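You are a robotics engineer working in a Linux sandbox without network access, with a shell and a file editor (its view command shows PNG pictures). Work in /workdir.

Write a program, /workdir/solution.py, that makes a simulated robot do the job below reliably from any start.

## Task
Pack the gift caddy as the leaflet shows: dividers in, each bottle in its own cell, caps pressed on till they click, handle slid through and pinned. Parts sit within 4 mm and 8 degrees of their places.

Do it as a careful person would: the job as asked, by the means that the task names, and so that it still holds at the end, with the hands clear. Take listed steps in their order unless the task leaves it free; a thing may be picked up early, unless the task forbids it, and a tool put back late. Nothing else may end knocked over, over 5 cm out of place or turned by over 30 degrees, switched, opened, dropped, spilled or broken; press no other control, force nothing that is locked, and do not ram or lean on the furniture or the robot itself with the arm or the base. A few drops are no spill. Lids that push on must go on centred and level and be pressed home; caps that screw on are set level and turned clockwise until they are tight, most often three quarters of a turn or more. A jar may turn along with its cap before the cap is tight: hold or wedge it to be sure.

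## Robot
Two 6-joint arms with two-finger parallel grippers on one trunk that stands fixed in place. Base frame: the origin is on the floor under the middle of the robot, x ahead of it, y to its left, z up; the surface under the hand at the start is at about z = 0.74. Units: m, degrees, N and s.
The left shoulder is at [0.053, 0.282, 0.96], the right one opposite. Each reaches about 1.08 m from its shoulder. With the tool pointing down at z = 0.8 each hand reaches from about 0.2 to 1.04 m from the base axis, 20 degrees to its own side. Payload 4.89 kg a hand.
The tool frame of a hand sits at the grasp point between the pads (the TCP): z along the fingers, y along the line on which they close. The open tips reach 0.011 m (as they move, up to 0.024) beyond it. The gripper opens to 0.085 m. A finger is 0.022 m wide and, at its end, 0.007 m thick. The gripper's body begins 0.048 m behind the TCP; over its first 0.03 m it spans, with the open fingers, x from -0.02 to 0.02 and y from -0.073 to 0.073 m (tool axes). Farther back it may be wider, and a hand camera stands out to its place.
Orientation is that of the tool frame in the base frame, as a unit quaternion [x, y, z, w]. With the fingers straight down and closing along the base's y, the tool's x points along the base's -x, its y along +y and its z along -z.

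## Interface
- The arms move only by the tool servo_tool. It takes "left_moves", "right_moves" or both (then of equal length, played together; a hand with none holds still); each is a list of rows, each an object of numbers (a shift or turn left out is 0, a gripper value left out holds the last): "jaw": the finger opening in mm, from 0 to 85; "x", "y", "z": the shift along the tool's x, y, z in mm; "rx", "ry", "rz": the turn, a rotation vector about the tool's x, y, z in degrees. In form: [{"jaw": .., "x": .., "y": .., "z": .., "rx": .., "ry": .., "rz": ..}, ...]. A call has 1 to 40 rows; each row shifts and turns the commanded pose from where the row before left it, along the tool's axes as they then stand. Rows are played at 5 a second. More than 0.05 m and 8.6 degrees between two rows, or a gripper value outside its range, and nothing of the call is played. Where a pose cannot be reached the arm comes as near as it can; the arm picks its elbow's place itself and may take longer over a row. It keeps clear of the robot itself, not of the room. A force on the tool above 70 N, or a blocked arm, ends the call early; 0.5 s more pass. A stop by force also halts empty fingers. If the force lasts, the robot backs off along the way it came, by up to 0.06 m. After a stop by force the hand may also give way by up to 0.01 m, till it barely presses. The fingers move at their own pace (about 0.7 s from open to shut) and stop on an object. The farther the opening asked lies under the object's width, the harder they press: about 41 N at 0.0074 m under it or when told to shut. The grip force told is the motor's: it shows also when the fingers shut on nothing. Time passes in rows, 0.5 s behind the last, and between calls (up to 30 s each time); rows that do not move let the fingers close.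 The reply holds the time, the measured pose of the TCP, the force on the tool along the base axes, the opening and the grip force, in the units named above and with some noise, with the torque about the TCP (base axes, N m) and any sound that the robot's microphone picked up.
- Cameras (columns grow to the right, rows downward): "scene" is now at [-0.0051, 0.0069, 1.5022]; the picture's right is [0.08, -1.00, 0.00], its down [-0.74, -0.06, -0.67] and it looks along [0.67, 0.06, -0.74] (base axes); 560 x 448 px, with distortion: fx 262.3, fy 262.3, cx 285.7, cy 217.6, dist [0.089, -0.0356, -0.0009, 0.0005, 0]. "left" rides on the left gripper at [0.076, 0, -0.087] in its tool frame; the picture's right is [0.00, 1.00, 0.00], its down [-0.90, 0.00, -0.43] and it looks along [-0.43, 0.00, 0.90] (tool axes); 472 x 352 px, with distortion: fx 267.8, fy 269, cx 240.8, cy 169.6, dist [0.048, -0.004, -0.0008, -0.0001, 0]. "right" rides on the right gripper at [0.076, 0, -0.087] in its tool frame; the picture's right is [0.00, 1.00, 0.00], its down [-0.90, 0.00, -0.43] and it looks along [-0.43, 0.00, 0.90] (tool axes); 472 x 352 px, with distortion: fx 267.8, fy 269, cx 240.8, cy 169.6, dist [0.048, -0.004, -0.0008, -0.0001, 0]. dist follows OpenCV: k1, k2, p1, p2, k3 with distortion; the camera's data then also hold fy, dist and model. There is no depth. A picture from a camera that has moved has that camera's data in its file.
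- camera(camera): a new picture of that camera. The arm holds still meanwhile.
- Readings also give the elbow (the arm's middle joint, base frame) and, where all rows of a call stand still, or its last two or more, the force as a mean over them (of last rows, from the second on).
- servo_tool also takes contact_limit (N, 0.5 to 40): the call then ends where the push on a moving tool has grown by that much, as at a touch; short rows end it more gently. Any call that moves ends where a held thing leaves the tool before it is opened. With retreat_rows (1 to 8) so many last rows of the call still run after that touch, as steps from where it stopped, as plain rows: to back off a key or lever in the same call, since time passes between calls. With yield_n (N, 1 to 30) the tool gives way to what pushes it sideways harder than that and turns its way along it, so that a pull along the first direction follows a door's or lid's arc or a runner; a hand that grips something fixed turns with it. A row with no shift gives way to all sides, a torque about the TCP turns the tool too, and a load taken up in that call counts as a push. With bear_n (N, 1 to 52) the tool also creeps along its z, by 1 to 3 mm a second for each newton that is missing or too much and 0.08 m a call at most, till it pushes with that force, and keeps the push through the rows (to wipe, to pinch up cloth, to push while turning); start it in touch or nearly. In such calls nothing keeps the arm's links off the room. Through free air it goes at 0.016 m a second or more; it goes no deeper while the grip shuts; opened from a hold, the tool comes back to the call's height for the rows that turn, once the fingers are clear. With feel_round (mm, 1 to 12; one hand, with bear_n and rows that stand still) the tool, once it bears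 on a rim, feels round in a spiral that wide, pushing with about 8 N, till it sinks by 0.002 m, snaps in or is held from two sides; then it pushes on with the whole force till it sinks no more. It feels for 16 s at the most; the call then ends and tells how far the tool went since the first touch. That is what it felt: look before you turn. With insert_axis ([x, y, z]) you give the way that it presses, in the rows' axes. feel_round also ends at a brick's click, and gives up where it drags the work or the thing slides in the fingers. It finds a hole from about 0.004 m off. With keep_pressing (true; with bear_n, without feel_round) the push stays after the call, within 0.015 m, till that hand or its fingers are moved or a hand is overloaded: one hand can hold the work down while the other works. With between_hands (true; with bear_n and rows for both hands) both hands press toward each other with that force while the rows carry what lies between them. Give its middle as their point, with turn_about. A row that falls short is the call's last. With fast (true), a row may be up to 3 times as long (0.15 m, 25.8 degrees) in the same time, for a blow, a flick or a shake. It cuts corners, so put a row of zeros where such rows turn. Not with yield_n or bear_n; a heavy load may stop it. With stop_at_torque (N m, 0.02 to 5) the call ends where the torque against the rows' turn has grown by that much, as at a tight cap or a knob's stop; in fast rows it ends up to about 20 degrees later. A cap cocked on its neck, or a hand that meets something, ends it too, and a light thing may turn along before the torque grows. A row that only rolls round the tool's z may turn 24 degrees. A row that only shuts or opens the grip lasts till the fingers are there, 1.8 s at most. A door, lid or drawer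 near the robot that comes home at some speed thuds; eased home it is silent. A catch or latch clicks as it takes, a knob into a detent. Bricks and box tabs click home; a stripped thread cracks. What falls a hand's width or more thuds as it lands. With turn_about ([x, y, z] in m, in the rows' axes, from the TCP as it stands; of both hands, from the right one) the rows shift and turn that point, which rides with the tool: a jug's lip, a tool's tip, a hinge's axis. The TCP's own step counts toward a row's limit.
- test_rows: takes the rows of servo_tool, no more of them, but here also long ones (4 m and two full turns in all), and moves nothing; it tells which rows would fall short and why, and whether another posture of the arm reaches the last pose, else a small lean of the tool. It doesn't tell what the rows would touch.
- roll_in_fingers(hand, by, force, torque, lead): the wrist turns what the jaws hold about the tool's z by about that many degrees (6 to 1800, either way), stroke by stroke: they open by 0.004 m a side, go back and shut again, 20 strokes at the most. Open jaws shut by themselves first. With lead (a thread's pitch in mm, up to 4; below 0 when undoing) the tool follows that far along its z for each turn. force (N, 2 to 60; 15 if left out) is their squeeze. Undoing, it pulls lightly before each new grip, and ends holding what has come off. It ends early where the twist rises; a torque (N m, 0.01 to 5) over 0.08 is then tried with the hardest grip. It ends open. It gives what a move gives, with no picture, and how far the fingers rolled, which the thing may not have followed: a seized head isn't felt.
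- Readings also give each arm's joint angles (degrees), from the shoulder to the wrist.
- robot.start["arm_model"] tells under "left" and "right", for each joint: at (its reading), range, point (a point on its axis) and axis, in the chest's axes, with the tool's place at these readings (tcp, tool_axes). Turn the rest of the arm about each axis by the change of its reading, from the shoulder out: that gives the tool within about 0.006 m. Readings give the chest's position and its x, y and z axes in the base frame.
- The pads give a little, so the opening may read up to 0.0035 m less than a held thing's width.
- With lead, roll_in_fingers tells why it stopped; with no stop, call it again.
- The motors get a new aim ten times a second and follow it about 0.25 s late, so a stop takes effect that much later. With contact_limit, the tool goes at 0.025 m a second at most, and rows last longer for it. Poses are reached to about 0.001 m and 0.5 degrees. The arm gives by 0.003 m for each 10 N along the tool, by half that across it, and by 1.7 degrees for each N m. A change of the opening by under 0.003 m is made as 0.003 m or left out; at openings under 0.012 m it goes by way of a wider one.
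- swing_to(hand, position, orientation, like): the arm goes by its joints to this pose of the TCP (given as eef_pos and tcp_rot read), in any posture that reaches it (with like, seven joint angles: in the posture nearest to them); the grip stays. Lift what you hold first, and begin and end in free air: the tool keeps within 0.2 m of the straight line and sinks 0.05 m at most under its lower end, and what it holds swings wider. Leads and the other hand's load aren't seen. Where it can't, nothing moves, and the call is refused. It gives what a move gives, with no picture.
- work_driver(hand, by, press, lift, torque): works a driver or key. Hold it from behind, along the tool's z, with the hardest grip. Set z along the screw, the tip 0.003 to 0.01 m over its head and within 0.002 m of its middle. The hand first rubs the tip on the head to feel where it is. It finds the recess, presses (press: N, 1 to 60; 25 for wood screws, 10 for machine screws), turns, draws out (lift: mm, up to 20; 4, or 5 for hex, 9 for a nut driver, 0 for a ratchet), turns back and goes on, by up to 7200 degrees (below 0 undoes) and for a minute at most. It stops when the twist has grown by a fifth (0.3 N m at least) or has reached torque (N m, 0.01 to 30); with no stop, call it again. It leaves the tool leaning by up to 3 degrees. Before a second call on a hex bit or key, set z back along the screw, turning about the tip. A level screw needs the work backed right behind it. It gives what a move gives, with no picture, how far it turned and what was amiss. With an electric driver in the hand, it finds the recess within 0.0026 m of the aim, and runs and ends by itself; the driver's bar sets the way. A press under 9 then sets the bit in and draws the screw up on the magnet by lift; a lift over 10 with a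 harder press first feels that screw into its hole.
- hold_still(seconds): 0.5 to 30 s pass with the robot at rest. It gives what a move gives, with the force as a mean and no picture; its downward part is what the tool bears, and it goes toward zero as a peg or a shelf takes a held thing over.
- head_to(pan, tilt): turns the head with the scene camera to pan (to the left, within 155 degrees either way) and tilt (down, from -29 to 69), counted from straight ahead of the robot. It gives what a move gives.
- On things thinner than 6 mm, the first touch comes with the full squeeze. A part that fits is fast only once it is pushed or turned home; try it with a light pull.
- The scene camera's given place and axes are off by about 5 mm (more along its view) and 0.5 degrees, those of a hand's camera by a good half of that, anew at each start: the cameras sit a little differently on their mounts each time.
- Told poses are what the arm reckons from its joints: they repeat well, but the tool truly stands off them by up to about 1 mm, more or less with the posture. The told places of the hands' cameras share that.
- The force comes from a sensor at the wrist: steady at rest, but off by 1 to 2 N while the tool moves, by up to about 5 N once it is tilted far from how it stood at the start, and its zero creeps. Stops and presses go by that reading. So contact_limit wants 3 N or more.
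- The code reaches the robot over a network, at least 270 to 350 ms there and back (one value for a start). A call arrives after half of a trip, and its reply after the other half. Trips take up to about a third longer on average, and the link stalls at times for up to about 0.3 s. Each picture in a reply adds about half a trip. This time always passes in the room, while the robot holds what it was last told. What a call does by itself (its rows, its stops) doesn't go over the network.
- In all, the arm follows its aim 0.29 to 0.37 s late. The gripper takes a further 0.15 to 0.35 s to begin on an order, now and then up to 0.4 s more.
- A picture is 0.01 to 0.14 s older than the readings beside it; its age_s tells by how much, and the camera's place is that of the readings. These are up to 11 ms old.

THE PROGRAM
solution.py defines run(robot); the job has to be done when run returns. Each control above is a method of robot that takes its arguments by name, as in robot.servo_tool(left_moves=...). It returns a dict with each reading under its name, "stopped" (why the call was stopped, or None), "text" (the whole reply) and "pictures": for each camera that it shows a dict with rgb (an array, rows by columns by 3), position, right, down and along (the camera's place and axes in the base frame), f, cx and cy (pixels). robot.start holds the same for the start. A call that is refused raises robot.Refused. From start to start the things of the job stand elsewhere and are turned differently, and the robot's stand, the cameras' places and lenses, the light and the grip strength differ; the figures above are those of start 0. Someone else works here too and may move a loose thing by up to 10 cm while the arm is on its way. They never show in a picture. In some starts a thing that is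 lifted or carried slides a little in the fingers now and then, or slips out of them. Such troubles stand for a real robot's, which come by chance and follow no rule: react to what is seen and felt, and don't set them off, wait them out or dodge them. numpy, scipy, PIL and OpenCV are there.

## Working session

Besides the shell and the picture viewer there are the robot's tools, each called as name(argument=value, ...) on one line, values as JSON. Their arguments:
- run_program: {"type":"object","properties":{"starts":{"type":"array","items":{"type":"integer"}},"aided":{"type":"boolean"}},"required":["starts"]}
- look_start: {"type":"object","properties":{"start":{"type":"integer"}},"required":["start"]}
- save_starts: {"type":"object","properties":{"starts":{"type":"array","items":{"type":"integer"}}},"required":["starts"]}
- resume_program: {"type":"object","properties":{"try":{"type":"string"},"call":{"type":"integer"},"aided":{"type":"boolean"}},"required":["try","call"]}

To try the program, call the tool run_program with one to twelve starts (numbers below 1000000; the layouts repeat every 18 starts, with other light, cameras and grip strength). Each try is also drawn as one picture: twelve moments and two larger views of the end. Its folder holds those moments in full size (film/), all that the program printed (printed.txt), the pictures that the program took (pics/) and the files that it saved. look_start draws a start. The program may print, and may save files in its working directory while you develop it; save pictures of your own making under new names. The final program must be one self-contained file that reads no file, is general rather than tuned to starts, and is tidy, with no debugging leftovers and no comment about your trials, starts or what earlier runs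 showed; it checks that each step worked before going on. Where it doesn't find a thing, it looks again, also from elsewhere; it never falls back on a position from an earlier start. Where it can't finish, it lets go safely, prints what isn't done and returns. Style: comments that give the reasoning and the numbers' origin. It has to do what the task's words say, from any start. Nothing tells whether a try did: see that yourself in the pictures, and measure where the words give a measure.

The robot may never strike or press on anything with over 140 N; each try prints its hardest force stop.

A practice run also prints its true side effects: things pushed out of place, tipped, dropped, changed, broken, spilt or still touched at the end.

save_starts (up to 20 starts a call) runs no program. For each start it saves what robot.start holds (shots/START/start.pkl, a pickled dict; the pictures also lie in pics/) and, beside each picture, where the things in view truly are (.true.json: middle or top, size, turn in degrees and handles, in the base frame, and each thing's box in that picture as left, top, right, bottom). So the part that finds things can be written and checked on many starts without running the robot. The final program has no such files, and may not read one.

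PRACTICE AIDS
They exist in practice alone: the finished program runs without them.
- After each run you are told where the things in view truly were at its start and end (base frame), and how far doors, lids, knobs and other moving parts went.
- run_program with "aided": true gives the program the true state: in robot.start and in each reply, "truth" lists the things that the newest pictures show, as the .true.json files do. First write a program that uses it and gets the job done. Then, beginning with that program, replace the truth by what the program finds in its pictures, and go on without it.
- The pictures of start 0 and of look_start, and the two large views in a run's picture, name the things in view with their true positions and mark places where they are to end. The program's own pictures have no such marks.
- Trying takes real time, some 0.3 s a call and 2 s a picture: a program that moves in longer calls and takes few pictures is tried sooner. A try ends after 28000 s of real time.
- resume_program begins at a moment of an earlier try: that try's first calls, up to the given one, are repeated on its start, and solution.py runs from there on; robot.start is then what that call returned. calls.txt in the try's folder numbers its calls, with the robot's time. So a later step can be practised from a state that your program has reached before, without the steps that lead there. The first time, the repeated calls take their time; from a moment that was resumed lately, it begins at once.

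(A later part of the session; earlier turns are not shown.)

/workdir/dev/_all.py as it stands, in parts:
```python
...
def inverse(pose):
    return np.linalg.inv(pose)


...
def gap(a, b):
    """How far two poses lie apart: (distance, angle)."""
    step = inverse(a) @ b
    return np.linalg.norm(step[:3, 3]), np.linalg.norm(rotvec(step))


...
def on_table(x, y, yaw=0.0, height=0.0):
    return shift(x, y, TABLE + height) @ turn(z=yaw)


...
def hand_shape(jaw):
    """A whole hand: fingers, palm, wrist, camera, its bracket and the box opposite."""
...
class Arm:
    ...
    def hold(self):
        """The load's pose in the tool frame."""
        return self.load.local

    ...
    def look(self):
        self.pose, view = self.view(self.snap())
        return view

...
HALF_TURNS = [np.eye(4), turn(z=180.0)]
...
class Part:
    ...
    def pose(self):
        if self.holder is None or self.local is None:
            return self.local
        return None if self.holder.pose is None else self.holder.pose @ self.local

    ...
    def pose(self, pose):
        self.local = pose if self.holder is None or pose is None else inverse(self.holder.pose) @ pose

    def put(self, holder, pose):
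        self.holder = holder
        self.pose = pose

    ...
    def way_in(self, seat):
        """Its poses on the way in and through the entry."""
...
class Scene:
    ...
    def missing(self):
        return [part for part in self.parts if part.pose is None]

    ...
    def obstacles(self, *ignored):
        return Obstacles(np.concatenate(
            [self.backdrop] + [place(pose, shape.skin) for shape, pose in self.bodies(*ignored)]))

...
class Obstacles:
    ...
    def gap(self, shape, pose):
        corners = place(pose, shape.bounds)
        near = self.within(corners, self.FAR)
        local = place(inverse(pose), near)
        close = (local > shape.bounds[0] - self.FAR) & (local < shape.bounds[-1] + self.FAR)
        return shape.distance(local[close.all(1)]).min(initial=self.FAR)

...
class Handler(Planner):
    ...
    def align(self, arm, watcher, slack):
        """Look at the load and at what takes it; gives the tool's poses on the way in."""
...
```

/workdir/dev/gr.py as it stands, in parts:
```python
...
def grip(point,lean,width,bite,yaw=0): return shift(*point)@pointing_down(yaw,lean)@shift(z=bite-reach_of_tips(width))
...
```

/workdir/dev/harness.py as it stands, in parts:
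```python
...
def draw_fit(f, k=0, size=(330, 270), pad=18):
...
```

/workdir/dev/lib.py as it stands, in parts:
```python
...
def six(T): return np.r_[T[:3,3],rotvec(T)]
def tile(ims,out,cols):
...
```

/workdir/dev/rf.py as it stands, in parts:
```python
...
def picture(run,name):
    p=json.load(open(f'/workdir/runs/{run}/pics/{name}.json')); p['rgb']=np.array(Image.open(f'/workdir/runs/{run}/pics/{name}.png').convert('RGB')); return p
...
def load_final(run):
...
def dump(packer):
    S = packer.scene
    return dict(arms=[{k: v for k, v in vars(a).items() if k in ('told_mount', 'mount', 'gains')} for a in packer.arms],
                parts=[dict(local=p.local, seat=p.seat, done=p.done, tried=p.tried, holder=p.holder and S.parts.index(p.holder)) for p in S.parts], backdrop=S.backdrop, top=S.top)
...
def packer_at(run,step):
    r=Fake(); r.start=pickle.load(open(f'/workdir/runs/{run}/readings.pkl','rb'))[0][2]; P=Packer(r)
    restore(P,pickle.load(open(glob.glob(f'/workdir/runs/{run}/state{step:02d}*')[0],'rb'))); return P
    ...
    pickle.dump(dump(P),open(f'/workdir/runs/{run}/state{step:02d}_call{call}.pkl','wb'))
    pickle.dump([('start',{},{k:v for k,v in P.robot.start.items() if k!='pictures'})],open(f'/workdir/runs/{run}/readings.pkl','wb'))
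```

View /workdir/pics/a.png

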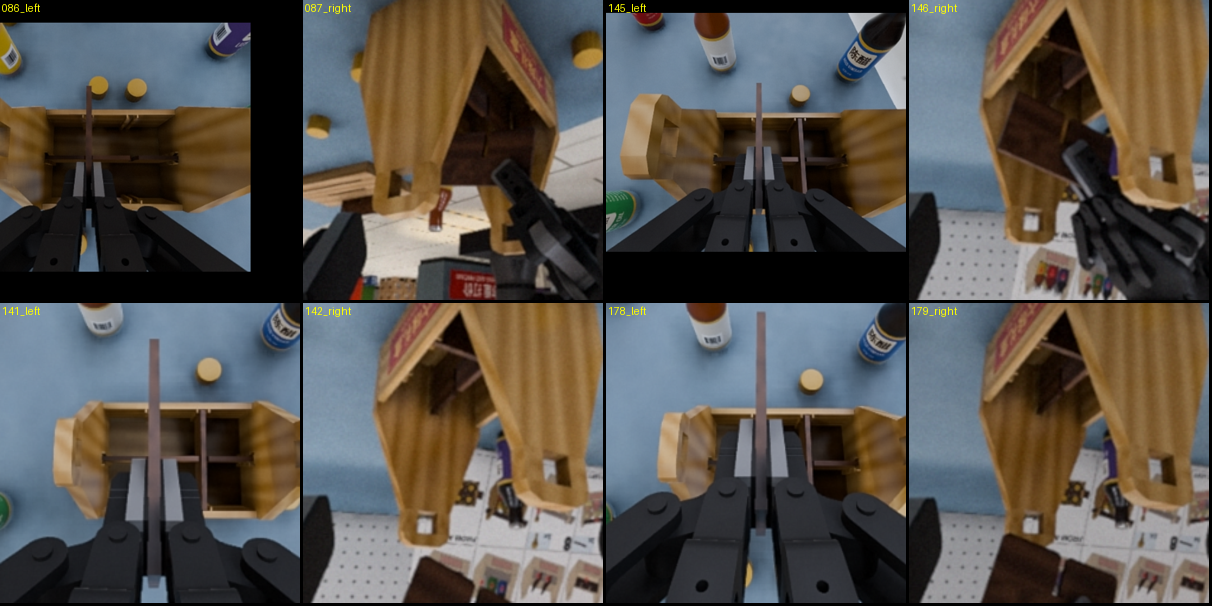

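```bash
cd /workdir && cat dev/lib.py | head -40; cat > dev/h27.py <<'E'
from rf import *
run='040_start133'
P=load_final(run); S=P.scene
print([p.name for p in S.missing()])
S.caddy.pose=on_table(700,-59,-15)
for p in S.dividers[:2]: p.put(p.base,p.base.pose@p.seat); p.done=p.tried=True
pickle.dump(dump(P),open(f'/workdir/runs/{run}/state04_call75.pkl','wb'))
pickle.dump([('start',{},{k:v for k,v in P.robot.start.items() if k!='pictures'})],open(f'/workdir/runs/{run}/readings.pkl','wb'))
E
cd dev && time python3 h27.py
cat > h28.py <<'E'
from rf import *
run='040_start133'
P=packer_at(run,4); S=P.scene; L,R=P.arms; part=S.dividers[2]; grip=part.kind.grips[0]
L.load,L.grip=part,grip; part.holder,part.local=L,inverse(grip.pose); L.width=3
names={}
for a in P.arms: a.snap=lambda a=a: picture(run,names[a.name])
for l,r,slack,sb in (('141_left','142_right',P.PUSHED,1),('145_left','146_right',P.UNMOVED,1),('178_left','179_right',P.PUSHED,2)):
    names.update(left=l,right=r); P.setbacks=sb
    L.look()
    part.seat=min((part.seat@t for t in HALF_TURNS),key=lambda s:gap(S.caddy.pose@s,part.pose)[1])
    try: P.align(L,R,slack)
    except Failed as e: print(e)
    print(l,'caddy',six(S.caddy.pose),'hold',six(L.hold@grip.pose))
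    tools=[pose@inverse(L.hold) for pose in part.way_in(part.seat)]
    for nm,ob in (('all',S.obstacles(part)),('nocaddy',S.obstacles(part,S.caddy))):
        print(nm,[round(ob.gap(hand_shape(L.jaw),t),1) for t in tools])
    print('ideal',[round(S.obstacles(part).gap(hand_shape(L.jaw),p@grip.pose),1) for p in part.way_in(part.seat)])
E
time python3 h28.py
```

```text
import glob,pickle,sys,time
src=''.join(open(f).read() for f in sorted(glob.glob('/workdir/src/*.py')))
open('/workdir/dev/_all.py','w').write(src)
sys.path.insert(0,'/workdir/dev')
from _all import *
from PIL import Image, ImageDraw
np.set_printoptions(suppress=True,linewidth=200,precision=2)
def tcp_of(r,h):
    T=shift(*np.multiply(r[h+'_eef_pos'],1000)); T[:3,:3]=Rotation.from_quat(r[h+'_tcp_rot']).as_matrix(); return T
def six(T): return np.r_[T[:3,3],rotvec(T)]
def tile(ims,out,cols):
    ims=[Image.fromarray(i) if isinstance(i,np.ndarray) else i for i in ims]
    rows=[ims[i:i+cols] for i in range(0,len(ims),cols)]
    W=Image.new('RGB',(max(sum(i.width+3 for i in r) for r in rows),sum(max(i.height for i in r)+3 for r in rows)))
    y=0
    for r in rows:
        x=0
        for i in r: W.paste(i,(x,y)); x+=i.width+3
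        y+=max(i.height for i in r)+3
    W.save(out)
def draw_fit(f,s=3,pad=14,size=None,vi=0):
    o=f.outlines[vi]; n0=sum(len(q.points) for q in f.outlines[:vi]); hits=f.hits[n0:n0+len(o.points)]
    uv=o.view.project(place(f.pose,o.points)); h,w=o.view.rgb.shape[:2]
    x0,y0=np.maximum(uv.min(0)-pad,0).astype(int); x1,y1=np.minimum(uv.max(0)+pad,(w,h)).astype(int)
    if size: s=min(size[0]/(x1-x0),size[1]/(y1-y0))
    im=Image.fromarray(o.view.rgb[y0:y1,x0:x1]).resize((int((x1-x0)*s),int((y1-y0)*s)),Image.BICUBIC); d=ImageDraw.Draw(im)
    for (u,v),k in zip((uv-(x0,y0)+.5)*s,hits): d.rectangle([u-.7,v-.7,u+.7,v+.7],fill=(0,255,0) if k else (255,0,0))
    d.text((2,2),f'{f.share:.2f} {f.count}',fill=(255,255,0))
    return im
[]
real	0m23.460s
user	0m39.473s
sys	0m0.681s
Traceback (most recent call last):
  File "/workdir/dev/h28.py", line 11, in <module>
    try: P.align(L,R,slack)
         ~~~~~~~^^^^^^^^^^^
  File "/workdir/dev/_all.py", line 2052, in align
    self.see_load(arm, views)
    ~~~~~~~~~~~~~^^^^^^^^^^^^
  File "/workdir/dev/_all.py", line 1860, in see_load
    note("    hold vs grip", six(arm.hold @ arm.grip.pose))  #dev
                             ^^^
NameError: name 'six' is not defined

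real	0m0.768s
user	0m1.268s
sys	0m0.044s
```

```bash
cd /workdir/dev && echo "_all.six=six" >> rl.py && time python3 h28.py
```

```text
141_left caddy [699.78 -57.78 738.88   0.15   0.09 -15.19] hold [-3.89 -0.02 -6.69  0.07 -8.19 -0.03]
all [np.float64(40.0), np.float64(14.0), np.float64(7.5), np.float64(8.1), np.float64(5.7), np.float64(9.3), np.float64(9.6), np.float64(5.2), np.float64(3.5)]
nocaddy [np.float64(40.0), np.float64(40.0), np.float64(40.0), np.float64(40.0), np.float64(40.0), np.float64(40.0), np.float64(40.0), np.float64(40.0), np.float64(40.0)]
ideal [np.float64(40.0), np.float64(16.9), np.float64(9.1), np.float64(9.8), np.float64(6.6), np.float64(11.5), np.float64(11.5), np.float64(6.9), np.float64(5.2)]
the hand has no room to put the short divider in
145_left caddy [699.57 -58.1  739.76   0.14   0.06 -15.16] hold [  5.19  -0.09 -13.36   0.11 -11.21   0.01]
all [np.float64(31.2), np.float64(10.7), np.float64(10.0), np.float64(7.5), np.float64(4.9), np.float64(8.7), np.float64(8.7), np.float64(0.9), np.float64(-2.6)]
nocaddy [np.float64(40.0), np.float64(40.0), np.float64(40.0), np.float64(40.0), np.float64(40.0), np.float64(40.0), np.float64(40.0), np.float64(40.0), np.float64(38.5)]
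ideal [np.float64(40.0), np.float64(16.9), np.float64(9.1), np.float64(9.8), np.float64(6.6), np.float64(11.5), np.float64(11.5), np.float64(6.9), np.float64(5.2)]
the hand has no room to put the short divider in
178_left caddy [699.57 -57.98 738.95   0.13   0.13 -15.24] hold [  6.64  -0.1   -7.58   0.03 -15.84  -0.  ]
all [np.float64(33.5), np.float64(14.9), np.float64(14.0), np.float64(11.1), np.float64(8.9), np.float64(12.3), np.float64(12.6), np.float64(2.4), np.float64(-2.1)]
nocaddy [np.float64(40.0), np.float64(40.0), np.float64(40.0), np.float64(40.0), np.float64(40.0), np.float64(40.0), np.float64(40.0), np.float64(39.9), np.float64(37.3)]
ideal [np.float64(40.0), np.float64(16.9), np.float64(9.1), np.float64(9.8), np.float64(6.6), np.float64(11.5), np.float64(11.5), np.float64(6.9), np.float64(5.2)]
real	0m1.738s
user	0m3.041s
sys	0m0.084s
```

```bash
cd /workdir/dev && cat > h28.py <<'E'
from rf import *
import _all
run='040_start133'
P=packer_at(run,4); S=P.scene; L,R=P.arms; part=S.dividers[2]; grip=part.kind.grips[0]
L.load,L.grip=part,grip; part.holder,part.local=L,inverse(grip.pose); L.width=3
names={}; ims=[]
def show(p,f):
    print('   ',p.name,round(f.share,2),f.count,f.expected,[len(o.points) for o in f.outlines],six(inverse(L.pose)@f.pose@grip.pose) if p is part else '')
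    if p is part:
        for k in range(len(f.outlines)): ims.append(draw_fit(f,size=(300,300),vi=k,pad=25))
_all.show=show
for a in P.arms: a.snap=lambda a=a: picture(run,names[a.name])
for l,r,slack,sb in (('141_left','142_right',P.PUSHED,1),('145_left','146_right',P.UNMOVED,1),('178_left','179_right',P.PUSHED,2)):
    names.update(left=l,right=r); P.setbacks=sb
    L.look()
    part.seat=min((part.seat@t for t in HALF_TURNS),key=lambda s:gap(S.caddy.pose@s,part.pose)[1])
    try: P.align(L,R,slack)
    except Failed as e: print(e)
    print(l,'caddy',six(S.caddy.pose),'hold',six(L.hold@grip.pose))
tile(ims,'/workdir/pics/a.png',4)
E
python3 h28.py; cat ../src/30_camera.py | sed -n 1,273p
```

```text
    caddy 0.94 577 616 [616] 
    caddy 0.96 446 463 [463] 
    short divider 0.43 144 336 [86, 250] [ 0.68 -0.11  0.54  0.02 -0.03 -0.02]
    short divider 0.59 187 318 [72, 246] [-3.89 -0.02 -6.69  0.07 -8.19 -0.03]
141_left caddy [699.78 -57.78 738.88   0.15   0.09 -15.19] hold [-3.89 -0.02 -6.69  0.07 -8.19 -0.03]
    caddy 0.94 545 582 [582] 
    caddy 0.93 240 259 [259] 
    short divider 0.5 166 330 [70, 260] [-4.36 -0.02 -7.94  0.06 -8.22 -0.05]
    short divider 0.87 310 356 [82, 274] [  5.19  -0.09 -13.36   0.11 -11.21   0.01]
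the hand has no room to put the short divider in
145_left caddy [699.57 -58.1  739.76   0.14   0.06 -15.16] hold [  5.19  -0.09 -13.36   0.11 -11.21   0.01]
    caddy 0.94 575 611 [611] 
    caddy 0.97 337 347 [347] 
    short divider 0.52 179 342 [93, 249] [  6.74  -0.14 -11.63   0.09 -11.2    0.03]
    short divider 0.84 284 339 [91, 248] [  6.64  -0.1   -7.58   0.03 -15.84  -0.  ]
the hand has no room to put the short divider in
178_left caddy [699.57 -57.98 738.95   0.13   0.13 -15.24] hold [  6.64  -0.1   -7.58   0.03 -15.84  -0.  ]

# ---------------------------------------------------------------------------
# Pictures
# ---------------------------------------------------------------------------

TABLE_COLOUR = np.array([120.0, 142.0, 160.0])  # the table's blue under neutral light
GAMMA = 2.2


def ramp(values, zero, one):
    return np.clip((values - zero) / (one - zero), 0.0, 1.0)


def sample(image, pixels):
    """Values of an image at these pixels, which may have any leading shape."""
    flat = pixels.reshape(-1, 2).astype(np.float32)
    padded = np.resize(flat, (-(-len(flat) // 1024), 1024, 2))
    values = cv2.remap(image, padded, None, cv2.INTER_LINEAR, borderMode=cv2.BORDER_REPLICATE)
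    return values.reshape(-1, *image.shape[2:])[:len(flat)].reshape(pixels.shape[:-1] + image.shape[2:])


def told_pose(picture):
    pose = shift(*np.multiply(picture["position"], 1000.0))
    axes = np.transpose([picture["right"], picture["down"], picture["along"]])
    pose[:3, :3] = Rotation.from_matrix(axes).as_matrix()
    return pose


class View:
    """One picture, taken from `pose`.  `hands` lists the (shape, pose) of the hands."""

    def __init__(self, picture, pose, gains=(1.0, 1.0, 1.0), hands=()):
        self.rgb = picture["rgb"]
        self.colour = (self.rgb * np.array(gains)).astype(np.float32)
        self.light = (self.colour / 255.0) ** GAMMA
        self.pose = pose
        self.hands = list(hands)
        self.matrix = np.array([[picture["f"], 0.0, picture["cx"]],
                                [0.0, picture.get("fy", picture["f"]), picture["cy"]],
                                [0.0, 0.0, 1.0]])
        self.dist = np.array(picture.get("dist", np.zeros(5)), float)

    @property
    def eye(self):
        return self.pose[:3, 3]

    def project(self, points):
        """Pixels of base-frame points; those behind the camera go far outside."""
        local = (np.asarray(points, float) - self.eye) @ self.pose[:3, :3]
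        depth = np.maximum(local[..., 2], 1.0)
        x, y = local[..., 0] / depth, local[..., 1] / depth
        k1, k2, p1, p2, k3 = self.dist
        r2 = np.minimum(x * x + y * y, 2.0)
        gain = 1.0 + r2 * (k1 + r2 * (k2 + r2 * k3))
        u = x * gain + 2 * p1 * x * y + p2 * (r2 + 2 * x * x)
        v = y * gain + 2 * p2 * x * y + p1 * (r2 + 2 * y * y)
        pixels = np.stack([u, v], -1) * self.matrix[[0, 1], [0, 1]] + self.matrix[:2, 2]
        return np.where(local[..., 2:] > 1.0, np.clip(pixels, -2e3, 2e3), -2e3)

    def covers(self, pixels, border=3.0):
        size = np.array(self.rgb.shape[1::-1]) - 1.0
        return ((pixels > border) & (pixels < size - border)).all(-1)

    def sees(self, points, others=()):
        """Which points are in the picture and not behind a hand or one of `others`."""
        seen = self.covers(self.project(points))
        for shape, pose in self.hands + list(others):
            back = inverse(pose)
            seen[seen] = ~shape.hides(place(back, self.eye), place(back, points[seen]), 1.0)
        return seen

    def table(self):
        """For each pixel, from 0 to 1, how much it looks like the table, lit or shaded."""
        logs = np.log((cv2.GaussianBlur(self.colour, (0, 0), 0.7) + 2.0) / TABLE_COLOUR)
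        red, green, blue = np.moveaxis(logs, -1, 0)
        # In a glaring picture the gains would give the table's colour to all that is burnt out white.
        raw = cv2.GaussianBlur(self.rgb.astype(np.float32), (0, 0), 0.7)
        burnt = ramp(raw[..., 0], 170.0, 190.0) * ramp(raw[..., 2] - raw[..., 0], 6.0, 2.0)
        # The bare table stays within -0.1 and +0.15 of its mean blueness; white
        # paper lies at -0.29 and the vinegar's blue label beyond +0.8.
        return (ramp(blue - red, -0.21, -0.13) * ramp(blue - red, 0.55, 0.35)
                * ramp(np.abs(green - (red + blue) / 2), 0.14, 0.08)
                * ramp(green, -1.15, -0.85) * (1.0 - burnt)).astype(np.float32)

    def wood(self):
        """The same for the dividers' dark, reddish wood; the rack's is yellowish even in the shade."""
        red, green, blue = np.moveaxis(np.log(cv2.GaussianBlur(self.colour, (0, 0), 0.7) + 5.0), -1, 0)
        return (ramp(np.exp(green), 135.0, 115.0) * ramp(red - green, -0.02, 0.06)
                * ramp(red + blue - 2.0 * green, -0.1, 0.0)).astype(np.float32)

    def clear_of(self, others=()):
        """1 for each pixel that neither a hand nor one of `others` covers, else 0."""
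        mask = np.ones(self.rgb.shape[:2], np.float32)
        for shape, pose in self.hands + list(others):
            for corners in shape.solids:
                pixels = self.project(place(pose, corners))
                pixels = pixels[np.abs(pixels).max(1) < 2e3]
                if len(pixels) > 2 and self.covers(pixels, -60.0).any():
                    cv2.fillConvexPoly(mask, cv2.convexHull(np.rint(pixels).astype(np.int32)), 0.0)
        return cv2.erode(mask, np.ones((5, 5)))


def white_balance(views):
    """Gains for red, green and blue that give the table its known colour."""
    spots = np.array(box(range(550, 900, 10), range(-300, 500, 10), (TABLE,)))
    colours = []
    for view in views:
        pixels = view.project(spots)
        colours.append(sample(view.rgb, pixels[view.covers(pixels)]))
    colours = np.concatenate(colours).astype(float)
    colours = colours[colours.sum(1) > 200.0]
    # The table is the bluest thing that covers much of this patch.
    blueness = colours[:, 2] / (colours[:, 0] + 1.0)
    return TABLE_COLOUR / np.median(colours[blueness > 0.85 * np.percentile(blueness, 75)], axis=0)


class Outline:
    """The edges of a shape that a view should show, and the picture across them."""

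    STEP = 0.25  # pixels between the samples across an edge

    def __init__(self, shape, pose, view, others, reach, moves):
        points, along, first, second = np.moveaxis(shape.edges, 1, 0)
        eye = place(inverse(pose), view.eye)
        sight = unit(eye - points)
        facing = np.array([(first * sight).sum(1), (second * sight).sum(1)])
        rim = (facing.min(0) <= 0.0) & (facing.max(0) > 0.0)
        crease = (facing.min(0) > 0.1) & ((first * second).sum(1) < 0.6)
        keep = np.flatnonzero(rim | crease)
        keep = keep[~shape.hides(eye, points[keep] + 0.5 * sight[keep], -0.05)]
        keep = keep[view.sees(place(pose, points[keep]), others)]
        self.view, self.points, self.rim = view, points[keep], rim[keep]
        self.pixels = view.project(place(pose, self.points))
        tangent = unit(view.project(place(pose, self.points + 0.1 * along[keep])) - self.pixels)
        outward = view.project(place(pose, self.points + 0.1 * (first + second)[keep])) - self.pixels
        self.normal = tangent[:, ::-1] * (1.0, -1.0)
        self.normal *= np.where((self.normal * outward).sum(1) < 0.0, -1.0, 1.0)[:, None]
        # Pixels that each edge point goes outward with each of the small `moves`.
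        self.slopes = np.transpose([self.moved(pose @ move) for move in moves])
        if len(keep):
            self._read(tangent, reach, shape.opacity)

    def moved(self, pose):
        return ((self.view.project(place(pose, self.points)) - self.pixels) * self.normal).sum(1)

    def _read(self, tangent, reach, opacity):
        self.offsets = np.arange(-reach, reach + self.STEP / 2, self.STEP)
        across = self.pixels[:, None] + self.offsets[:, None] * self.normal[:, None]
        # The lens blurs light, not pixel values: in light an edge is steepest
        # at its true place, however soft the picture is.
        light = np.mean([sample(self.view.light, across + side * tangent[:, None])
                         for side in (-0.8, 0.0, 0.8)], axis=0)
        change = ndimage.gaussian_filter1d(light, 0.7 / self.STEP, axis=1, order=1, mode="nearest")
        self.contrast = np.linalg.norm(change, axis=2) / self.STEP
        levels = 255.0 * self.contrast / (GAMMA * (light.mean(2) + 0.003) ** (1.0 - 1.0 / GAMMA))
        # No part has the table's colour, so it can only lie outside a rim, or behind glass.
        inside = opacity * sample(self.view.table, across - 2.0 * self.normal[:, None])
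        outside = opacity * sample(self.view.table, across + 2.0 * self.normal[:, None])
        fits = (1.0 - inside) * np.where(self.rim[:, None], 0.7 + 0.3 * outside, 0.7 * (1.0 - outside))
        middle = self.contrast[:, 1:-1]
        peak = np.pad((middle > self.contrast[:, :-2]) & (middle >= self.contrast[:, 2:]), ((0, 0), (1, 1)))
        # Grain and wood figure change by up to 3 levels a pixel, edges by 8 and more.
        self.strength = peak * fits * ramp(levels, 2.0, 12.0)

    def nearest(self, expected, within):
        """Where the picture's best edge near `expected` lies, and how sure it is."""
        score = self.strength * np.exp(-0.5 * ((self.offsets - expected[:, None]) / within) ** 2)
        rows, best = np.arange(len(score)), np.clip(score.argmax(1), 1, len(self.offsets) - 2)
        a, b, c = (self.contrast[rows, best + k] for k in (-1, 0, 1))
        vertex = np.clip(0.5 * (a - c) / np.minimum(a - 2.0 * b + c, -1e-6), -0.5, 0.5)
        return self.offsets[best] + vertex * self.STEP, self.strength[rows, best]


class Fit:
    """A shape laid onto its edges in one or more views.

    `slack` tells how far it may be shifted along and turned about each of its own
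    axes, or those of `frame` (0: not at all).  `share` is the part of the expected
    edges that were found, and `count` their number.
    """

    def __init__(self, shape, pose, views, slack, others=(), frame=None):
        frame = np.eye(4) if frame is None else inverse(pose) @ frame
        back = inverse(frame)
        self.pose, self.share, self.count = pose, 0.0, 0
        self.slack = np.array(slack, float)
        self.spread = self.slack.copy()  #dev
        moves = [frame @ nudge(step) @ back for step in 0.001 * np.diag(self.slack)]
        for searching in (True, False, False):
            outlines = [Outline(shape, self.pose, view, others, 40.0 if searching else 5.0, moves)
                        for view in views]
            self.outlines = [outline for outline in outlines if len(outline.points)]
            self.expected = sum(len(outline.points) for outline in self.outlines)
            if self.expected < 12:
                self.share, self.count = 0.0, 0
                return
            for outline in self.outlines:
                outline.slopes *= 1000.0
            slopes = np.concatenate([outline.slopes for outline in self.outlines])
            gone = back @ inverse(pose) @ self.pose @ frame
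            step = self._search(slopes) if searching else self._refine(slopes, gone)
            self.pose = self.pose @ frame @ nudge(step * self.slack) @ back

    def _search(self, slopes):
        """Try poses all over the slack, then ever closer round the best one."""
        strength = np.concatenate([outline.strength for outline in self.outlines])
        some = np.linspace(0, len(slopes) - 1, min(len(slopes), 400)).astype(int)
        slopes, strength = slopes[some], strength[some]
        free = np.count_nonzero(self.slack)
        trials = np.random.default_rng(0).uniform(-1.0, 1.0, (2500, 6)) * (self.slack > 0)
        best, span, middle = np.zeros(6), 1.0, strength.shape[1] // 2
        for _ in range(4):
            pitch = span * np.sqrt((slopes ** 2).sum(1).mean()) / len(trials) ** (1.0 / free)
            width = max(0.7, pitch) / Outline.STEP
            soft = ndimage.gaussian_filter1d(strength, width, axis=1, mode="constant") * width * 2.5
            steps = np.clip(np.r_[[best], best + span * trials], -1.0, 1.0)
            columns = np.clip(np.rint(steps @ slopes.T / Outline.STEP).astype(int) + middle, 0, 2 * middle)
            best = steps[np.minimum(soft, 1.0)[np.arange(len(some)), columns].sum(1).argmax()]
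            span *= 0.45
        return best

    def _refine(self, slopes, gone):
        """Least squares on the nearest edges; stray ones lose their weight."""
        # Glare makes a thing look up to 0.4 pixels thicker or thinner all round.
        # Each view gets an unknown for that, or it would be read as distance.
        slopes = np.c_[slopes, block_diag(*[0.4 * outline.rim[:, None] for outline in self.outlines])]
        step, prior = np.zeros((2, slopes.shape[1]))
        prior[:6] = np.r_[gone[:3, 3], rotvec(gone)] / np.maximum(self.slack, 1e-9) * (self.slack > 0)
        ends = np.cumsum([len(outline.points) for outline in self.outlines])
        for within in (1.5, 1.0, 0.7, 0.7):
            found, sure = np.concatenate([outline.nearest(expected, within) for outline, expected
                                          in zip(self.outlines, np.split(slopes @ step, ends))], axis=1)
            miss = found - slopes @ step
            weight = sure * np.maximum(1.0 - (miss / (2.0 * within)) ** 2, 0.0) ** 2
            # What the picture leaves open stays near the first guess.
            normal = slopes.T @ (weight[:, None] * slopes) + np.eye(len(step))
            step = np.linalg.solve(normal, slopes.T @ (weight * found) - prior)
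        self.hits = (np.abs(found - slopes @ step) < 1.0) & (sure > 0.1)
        self.share, self.count = self.hits.mean(), int(self.hits.sum())
        self.spread = np.sqrt(np.diag(np.linalg.inv(normal)))[:6] * self.slack  #dev
        return step[:6]


def find_mount(pictures, told):
    """Where a hand camera truly sits in its tool frame, from pictures with the jaws open.

    The told place is some millimetres off.  The fingers are the one thing that
    stands still in these pictures, so their mean shows them on a smooth ground.
    """
    edges = []
    for side in (-1, 1):
        for a, b in (((-10.75, 42.55, -23), (-10.75, 42.55, 5)),    # the rubber's far edge
                     ((-7, 42.55, 11), (6.5, 42.55, 11)),           # its tip
                     ((11, 44.3, -25), (11, 44.3, 5)),              # between rubber and grey plate
                     ((11, 49.3, -25), (11, 49.3, -4)),             # the plate's back
                     ((11, 44.8, -26.2), (11, 48.6, -26.2))):       # and its root
            a, b = np.multiply((a, b), (1, side, 1))
            edges += [(point, unit(b - a), (0.6, 0, -0.8), (-0.6, 0, 0.8))
                      for point in np.linspace(a, b, int(np.linalg.norm(b - a)) + 2)]
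    marks = Shape()
    marks.edges = np.array(edges)
    view = View(dict(pictures[0], rgb=np.mean([picture["rgb"] for picture in pictures], axis=0)), told)
    view.table = np.zeros(view.rgb.shape[:2], np.float32)
    # The long edges fit anywhere along the fingers, so the search begins at several places there.
    # A wide search may settle a few pixels beside the edges; a narrow one sets that right.
    fits = [Fit(marks, shift(z=z), [view], (11, 11, 5, 1, 1, 1)) for z in range(-15, 16, 3)]
    fit = max((Fit(marks, rough.pose, [view], (3, 3, 3, 1, 1, 1)) for rough in fits), key=lambda fit: fit.share)
    if fit.share < 0.8:
        raise Failed("a hand camera does not see its own fingers")
    return inverse(fit.pose) @ told
```

View /workdir/pics/a.png

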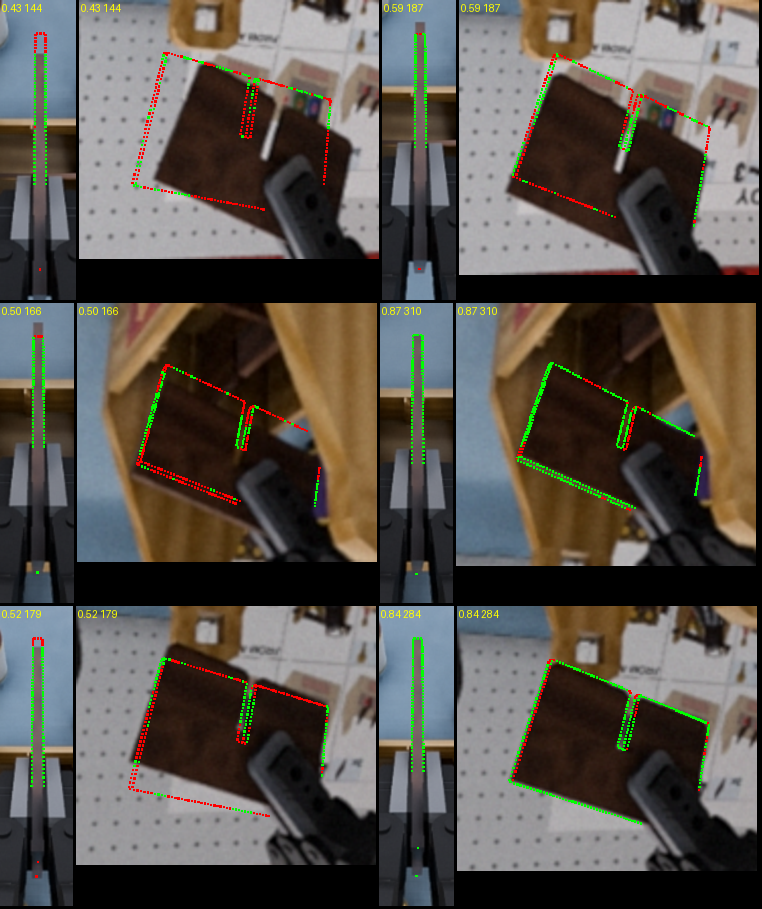

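```bash
cd /workdir/dev; cat > h29.py <<'E'
from rf import *
run='040_start133'
P=packer_at(run,4); S=P.scene; print(six(S.rack.pose),six(S.dividers[2].pose))
E
python3 h29.py; cat ../src/40_survey.py; grep -n "SLOTS\|RACK" ../src/25_shapes.py
```

```text
[624.17 347.2  740.     0.     0.    71.22] [591.03 358.47 746.     0.     0.    71.22]

# ---------------------------------------------------------------------------
# Finding the things on the table
# ---------------------------------------------------------------------------

def nearest_views(views, pose, count):
    return sorted(views, key=lambda view: np.linalg.norm(view.eye - pose[:3, 3]))[:count]


class Survey:
    """What stands on the table, carved out of several views.

    A spot is empty if the bare table is seen through it from somewhere.  What no
    view carves away is solid, or was not seen.
    """

    CELL = 3.0
    CORNER = np.array([330.0, -540.0])  # the mapped patch covers what the hands can reach
    SIZE = (280, 430)
    LEVELS = (3.0, 9.0, 45.0, 82.0, 110.0, 160.0)  # foot, small parts, label, shoulder, neck, gable

    def __init__(self, views):
        self.views = views
        self.spots = self.CORNER + self.CELL * np.moveaxis(np.indices(self.SIZE), 0, -1)
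        self.solid = {}
        # Glints and the rims of the blue label have the table's colour too, but in
        # thin streaks.  They are wiped out, or they would bore through the bottles.
        bares = [cv2.erode(cv2.morphologyEx(view.table * view.clear_of(), cv2.MORPH_OPEN, np.ones((5, 5))),
                           np.ones((2, 2))) for view in views]
        for level in self.LEVELS:
            empty = np.zeros(self.SIZE, np.float32)
            for view, bare in zip(views, bares):
                pixels = view.project(self.layer(level))
                empty += sample(bare, pixels + 0.5) * view.covers(pixels)
            self.solid[level] = ramp(empty, min(1.6, 0.4 * len(views)), 0.3).astype(np.float32)

    def layer(self, level):
        return np.dstack([self.spots, np.full(self.SIZE, TABLE + level)])

    def best_views(self, pose, others, count=5):
        """The nearest views in which nothing hides this place."""
        return nearest_views([view for view in self.views if view.sees(pose[None, :3, 3], others)[0]], pose, count)

    @classmethod
    def cells(cls, points):
        return np.rint((points[..., :2] - cls.CORNER) / cls.CELL).astype(np.int32)

    @classmethod
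    def footprint(cls, shape, pose, margin=0.0):
        """The cells under a shape, and within `margin` of them."""
        outline = cv2.convexHull(cls.cells(place(pose, shape.corners))[:, ::-1].copy())
        mask = cv2.fillConvexPoly(np.zeros(cls.SIZE, np.uint8), outline, 1)
        return cv2.dilate(mask, np.ones((3, 3)), iterations=round(margin / cls.CELL)) > 0

    def known(self, taken, margin):
        """The cells under the things that are known, and within `margin` of them."""
        return np.any([np.zeros(self.SIZE, bool)] + [self.footprint(*body, margin) for body in taken], axis=0)

    def top(self, taken):
        """The cells that are table top: seen bare, or under or just behind a known thing."""
        bare = (self.solid[self.LEVELS[0]] < 0.5) | self.known(taken, 9.0)
        return ndimage.binary_fill_holes(ndimage.binary_opening(bare, iterations=3))

    def candidates(self, shape, rest, yaws, taken, small):
        """(score, place) for a shape lying as `rest`, the likeliest first: solid inside, empty round it."""
        corners = place(rest, shape.corners)
        half = int(np.hypot(*corners[:, :2].T).max() / self.CELL) + 6
        patch = self.CELL * (np.moveaxis(np.indices((2 * half + 1,) * 2), 0, -1) - half)
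        # A known thing, with the shade at its foot, counts neither for nor against.
        unknown, masks = ~self.known(taken, 9.0), []
        for level in self.LEVELS:
            points = np.dstack([patch, np.full(patch.shape[:2], level)]).reshape(-1, 3)
            distance = shape.distance(place(inverse(rest), points)).reshape(patch.shape[:2])
            inside = ndimage.binary_fill_holes(distance < 0.0)
            if inside.any():
                ring = ~inside & (distance > 3.0) & (distance < 12.0)
                masks.append((self.solid[level] * unknown, np.float32(inside / inside.sum() - ring / ring.sum())))
        best, best_yaw = np.full(self.SIZE, -1.0), np.zeros(self.SIZE)
        for yaw in yaws:
            spin = cv2.getRotationMatrix2D((half, half), yaw, 1.0)
            score = np.mean([cv2.filter2D(solid, -1, cv2.warpAffine(kernel, spin, kernel.shape))
                             for solid, kernel in masks], axis=0)
            best_yaw[score > best] = yaw
            best = np.maximum(best, score)
        # The leaflet's print has edges enough to pass for any small part.
        barred = self.known(taken, 3.0) | (small & next(self.bulk(taken)))
        # Near the patch's border, the ring round a place is not all there to be judged.
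        barred |= np.pad(np.zeros(np.subtract(self.SIZE, 20), bool), 10, constant_values=True)
        peaks = np.argwhere((best == ndimage.maximum_filter(best, 7)) & (best > 0.15) & ~barred)
        return [(best[cell], on_table(*self.spots[cell], best_yaw[cell]))
                for cell in sorted(map(tuple, peaks), key=lambda cell: -best[cell])]

    def plates(self, length, taken):
        """Middles, tilted in any way, at which a divider covers dark wood in all views and has none round it."""
        masks = [view.clear_of([body for body in taken if body[0] is not RACK]) for view in self.views]

        def wood(points):
            votes, count = 0.0, 1.0
            for view, mask in zip(self.views, masks):
                pixels = view.project(points)
                seen = sample(mask, pixels) * view.covers(pixels)
                votes, count = votes + seen * sample(view.wood, pixels), count + seen
            return (votes / count) ** 2

        # Probes lie 4 mm within its outline and 4 mm without.
        ring = np.array([point for point in box(np.linspace(-1, 1, 7), (0,), np.linspace(-1, 1, 5))
                         if np.abs(point).max() == 1.0])
        probes = np.concatenate([ring * (length / 2 + out, 0, DIVIDER_HEIGHT / 2 + out) for out in (-4, 4)])
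        weights = np.repeat((1.0, -0.5), len(ring)) / len(ring)

        def misfit(trials, volume):
            points = Rotation.from_rotvec(trials[3:].T).as_matrix() @ probes.T + trials[:3].T[..., None]
            return -ndimage.map_coordinates(volume, np.moveaxis(points, 1, 0) / self.CELL, order=1) @ weights

        # However it has fallen, it reaches down to the table or to the top of the rack.
        # The shelves beyond the table's edge and the leaflet's print are of its colour too.
        ground = ndimage.binary_erosion(self.top(taken), iterations=5) & ~next(self.bulk(taken))
        traces = ndimage.gaussian_filter((wood(self.layer(4.0)) + wood(self.layer(24.0))) * ground, 6.0)
        peaks = np.argwhere((traces == ndimage.maximum_filter(traces, 31)) & (traces > 0.03))
        for cell in sorted(map(tuple, peaks), key=lambda cell: -traces[cell])[:3]:
            corner = np.r_[self.spots[cell] - 120.0, TABLE - 9.0]
            volume = wood(corner + self.CELL * np.moveaxis(np.indices((80, 80, 54)), 0, -1))
            best = differential_evolution(misfit, [(60, 180), (60, 180), (10, 80)] + [(-2, 2)] * 3, (volume,),
                                          "rand1bin", 400, 25, tol=0.002, recombination=0.9, seed=0,
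                                          polish=False, updating="deferred", vectorized=True)
            note("  plate", round(traces[cell], 2), round(best.fun, 2), best.nit, corner + best.x[:3])  #dev
            if ndimage.map_coordinates(ground, self.cells(corner + best.x[:3])[:, None], order=0)[0]:
                yield nudge(np.r_[corner + best.x[:3], np.degrees(best.x[3:])])

    def bulk(self, taken):
        """Level by level, the cells of the large things at the back of the table: leaflet, carton, board."""
        solid = (self.solid[self.LEVELS[0]] > 0.5) & (self.spots[..., 0] > 750.0) & ~self.known(taken, 12.0)
        # What stays unseen behind a bottle is narrower than 70 mm.
        disc = cv2.getStructuringElement(cv2.MORPH_ELLIPSE, (23, 23))
        for level in self.LEVELS[1:]:
            solid = cv2.morphologyEx(np.uint8(solid & (self.solid[level] > 0.5)), cv2.MORPH_OPEN, disc) > 0
            yield solid

    def backdrop(self, taken):
        """Points on those large things."""
        points, below = [np.zeros((0, 3))], 0.0
        for solid, top in zip(self.bulk(taken), self.LEVELS[2:] + (310.0,)):
            rim = self.spots[solid & ~ndimage.binary_erosion(solid, border_value=1)][::3]
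            points += [np.c_[rim, np.full(len(rim), TABLE + z)] for z in np.arange(below, top, 12.0)]
            below = top
        return np.concatenate(points)
117:RACK = Shape(box((-100, 100), (-58, 58), (0, 20)), spacing=4.0)
118:SLOTS = [shift(0, y, 6) for y in (35, 0, -35)]
```

View /workdir/runs/040_start137/film.png

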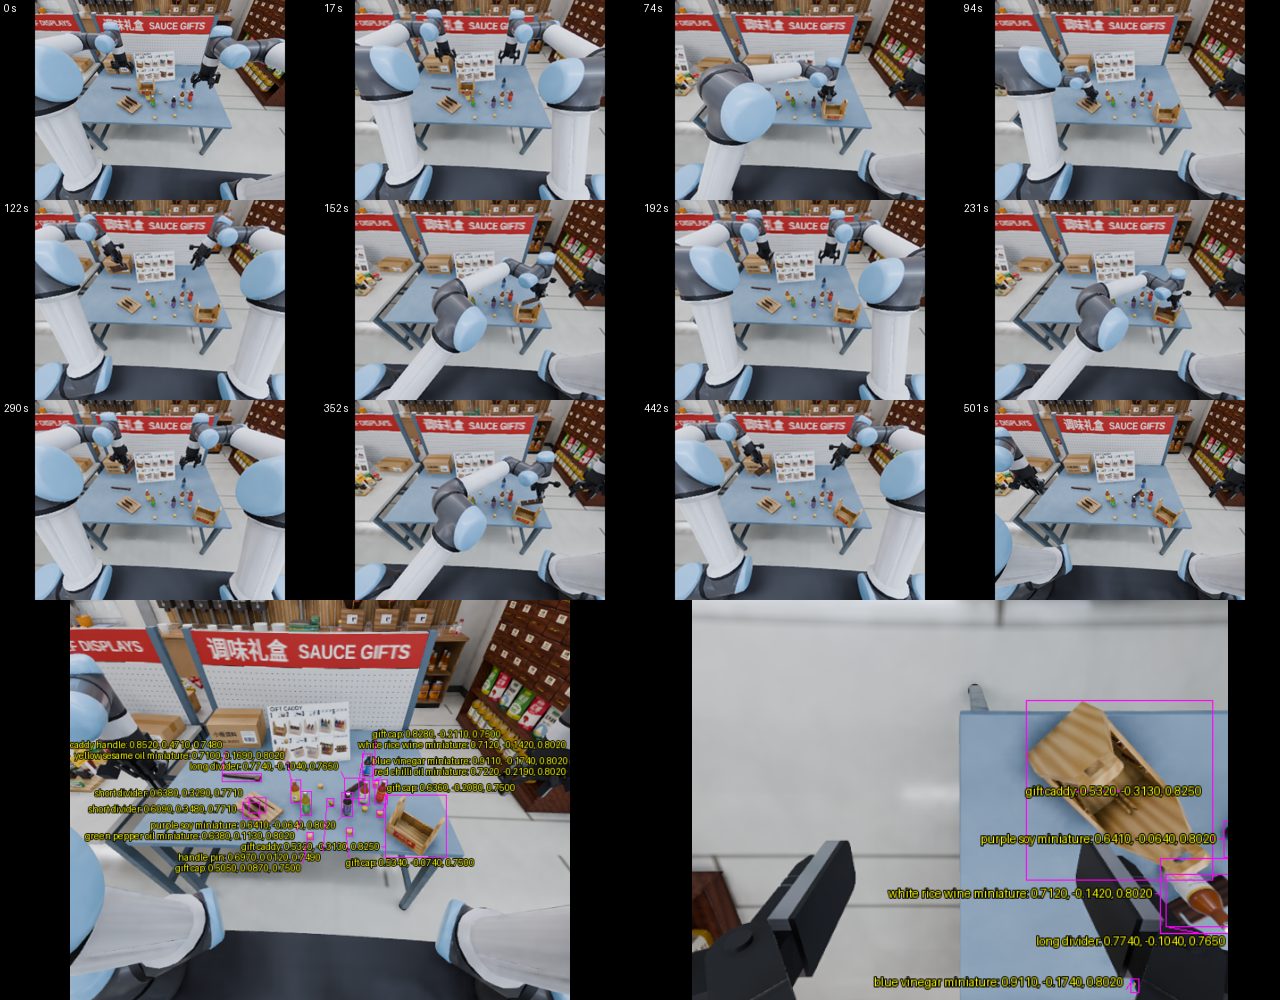

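```bash
cd /workdir && cat > dev/names.py <<'E'
"""names.py RUN a b : picture names of the camera calls a..b"""
import glob,os,sys
run=sys.argv[1]
calls=[l.split() for l in open(f'/workdir/runs/{run}/calls.txt')]
cams=[c for c in calls if c[-1]=='camera']
pics=[os.path.basename(f)[:-5] for f in sorted(glob.glob(f'/workdir/runs/{run}/pics/*t.json')) if not os.path.basename(f).startswith('000_')]
print(' '.join(f'{c[0]}:{p}' for c,p in zip(cams,pics) if int(sys.argv[2])<=int(c[0])<=int(sys.argv[3])))
E
python3 dev/names.py 040_start137 22 241
```

```text
24:029_left 30:037_left 34:042_left 36:045_left 43:054_left 44:055_right 48:061_left 49:062_right 51:064_left 52:065_right 54:068_left 55:069_right 57:071_left 58:072_right 60:075_left 61:076_right 63:078_left 64:079_right 66:082_left 67:083_right 70:087_left 73:091_left 78:097_left 79:098_right 81:101_left 82:102_right 84:104_left 85:105_right 87:107_left 88:108_right 90:111_left 91:112_right 93:114_left 94:115_right 96:117_left 97:118_right 100:123_left 103:126_left 108:132_left 109:133_right 111:136_left 112:137_right 114:139_left 115:140_right 117:142_left 118:143_right 120:145_left 121:146_right 123:149_left 124:150_right 126:152_left 127:153_right 130:157_left 131:158_right 133:160_left 134:161_right 136:163_left 137:164_right 139:166_left 140:167_right 142:169_left 143:171_right 145:173_left 146:174_right 148:176_left 149:177_right 152:181_left 153:182_right 155:184_left 156:185_right 158:187_left 159:188_right 161:190_left 162:191_right 164:193_left 165:194_right 167:197_left 168:198_right 170:200_left 171:201_right 174:205_left 177:208_left 182:214_left 183:215_right 185:217_left 186:218_right 188:220_left 189:221_right 191:223_left 192:224_right 194:226_left 195:227_right 197:230_left 198:231_right 200:233_left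 201:234_right 205:239_left 206:240_right 210:244_left 211:245_right 213:247_left 214:248_right 216:251_left 217:252_right 219:254_left 220:255_right 222:257_left 223:258_right 225:260_left 226:261_right 228:263_left 229:264_right 233:269_left 234:270_right 237:273_left
```

```bash
cd /workdir && cat > dev/sheet.py <<'E'
import sys
from PIL import Image,ImageDraw
run=sys.argv[1]; cols=int(sys.argv[2]); ims=[]
for n in sys.argv[3:]:
    im=Image.open(f'/workdir/runs/{run}/pics/{n}.png').convert('RGB').resize((330,246),Image.LANCZOS); ImageDraw.Draw(im).text((2,2),n,fill=(255,0,255)); ims.append(im)
W=Image.new('RGB',(333*cols,249*-(-len(ims)//cols)))
for k,i in enumerate(ims): W.paste(i,(333*(k%cols),249*(k//cols)))
W.save('/workdir/pics/a.png')
E
python3 dev/sheet.py 040_start137 4 054_left 055_right 087_left 091_left 123_left 126_left 157_left 158_right 205_left 208_left 239_left 240_right 269_left 270_right
```

```text
(no output)
```

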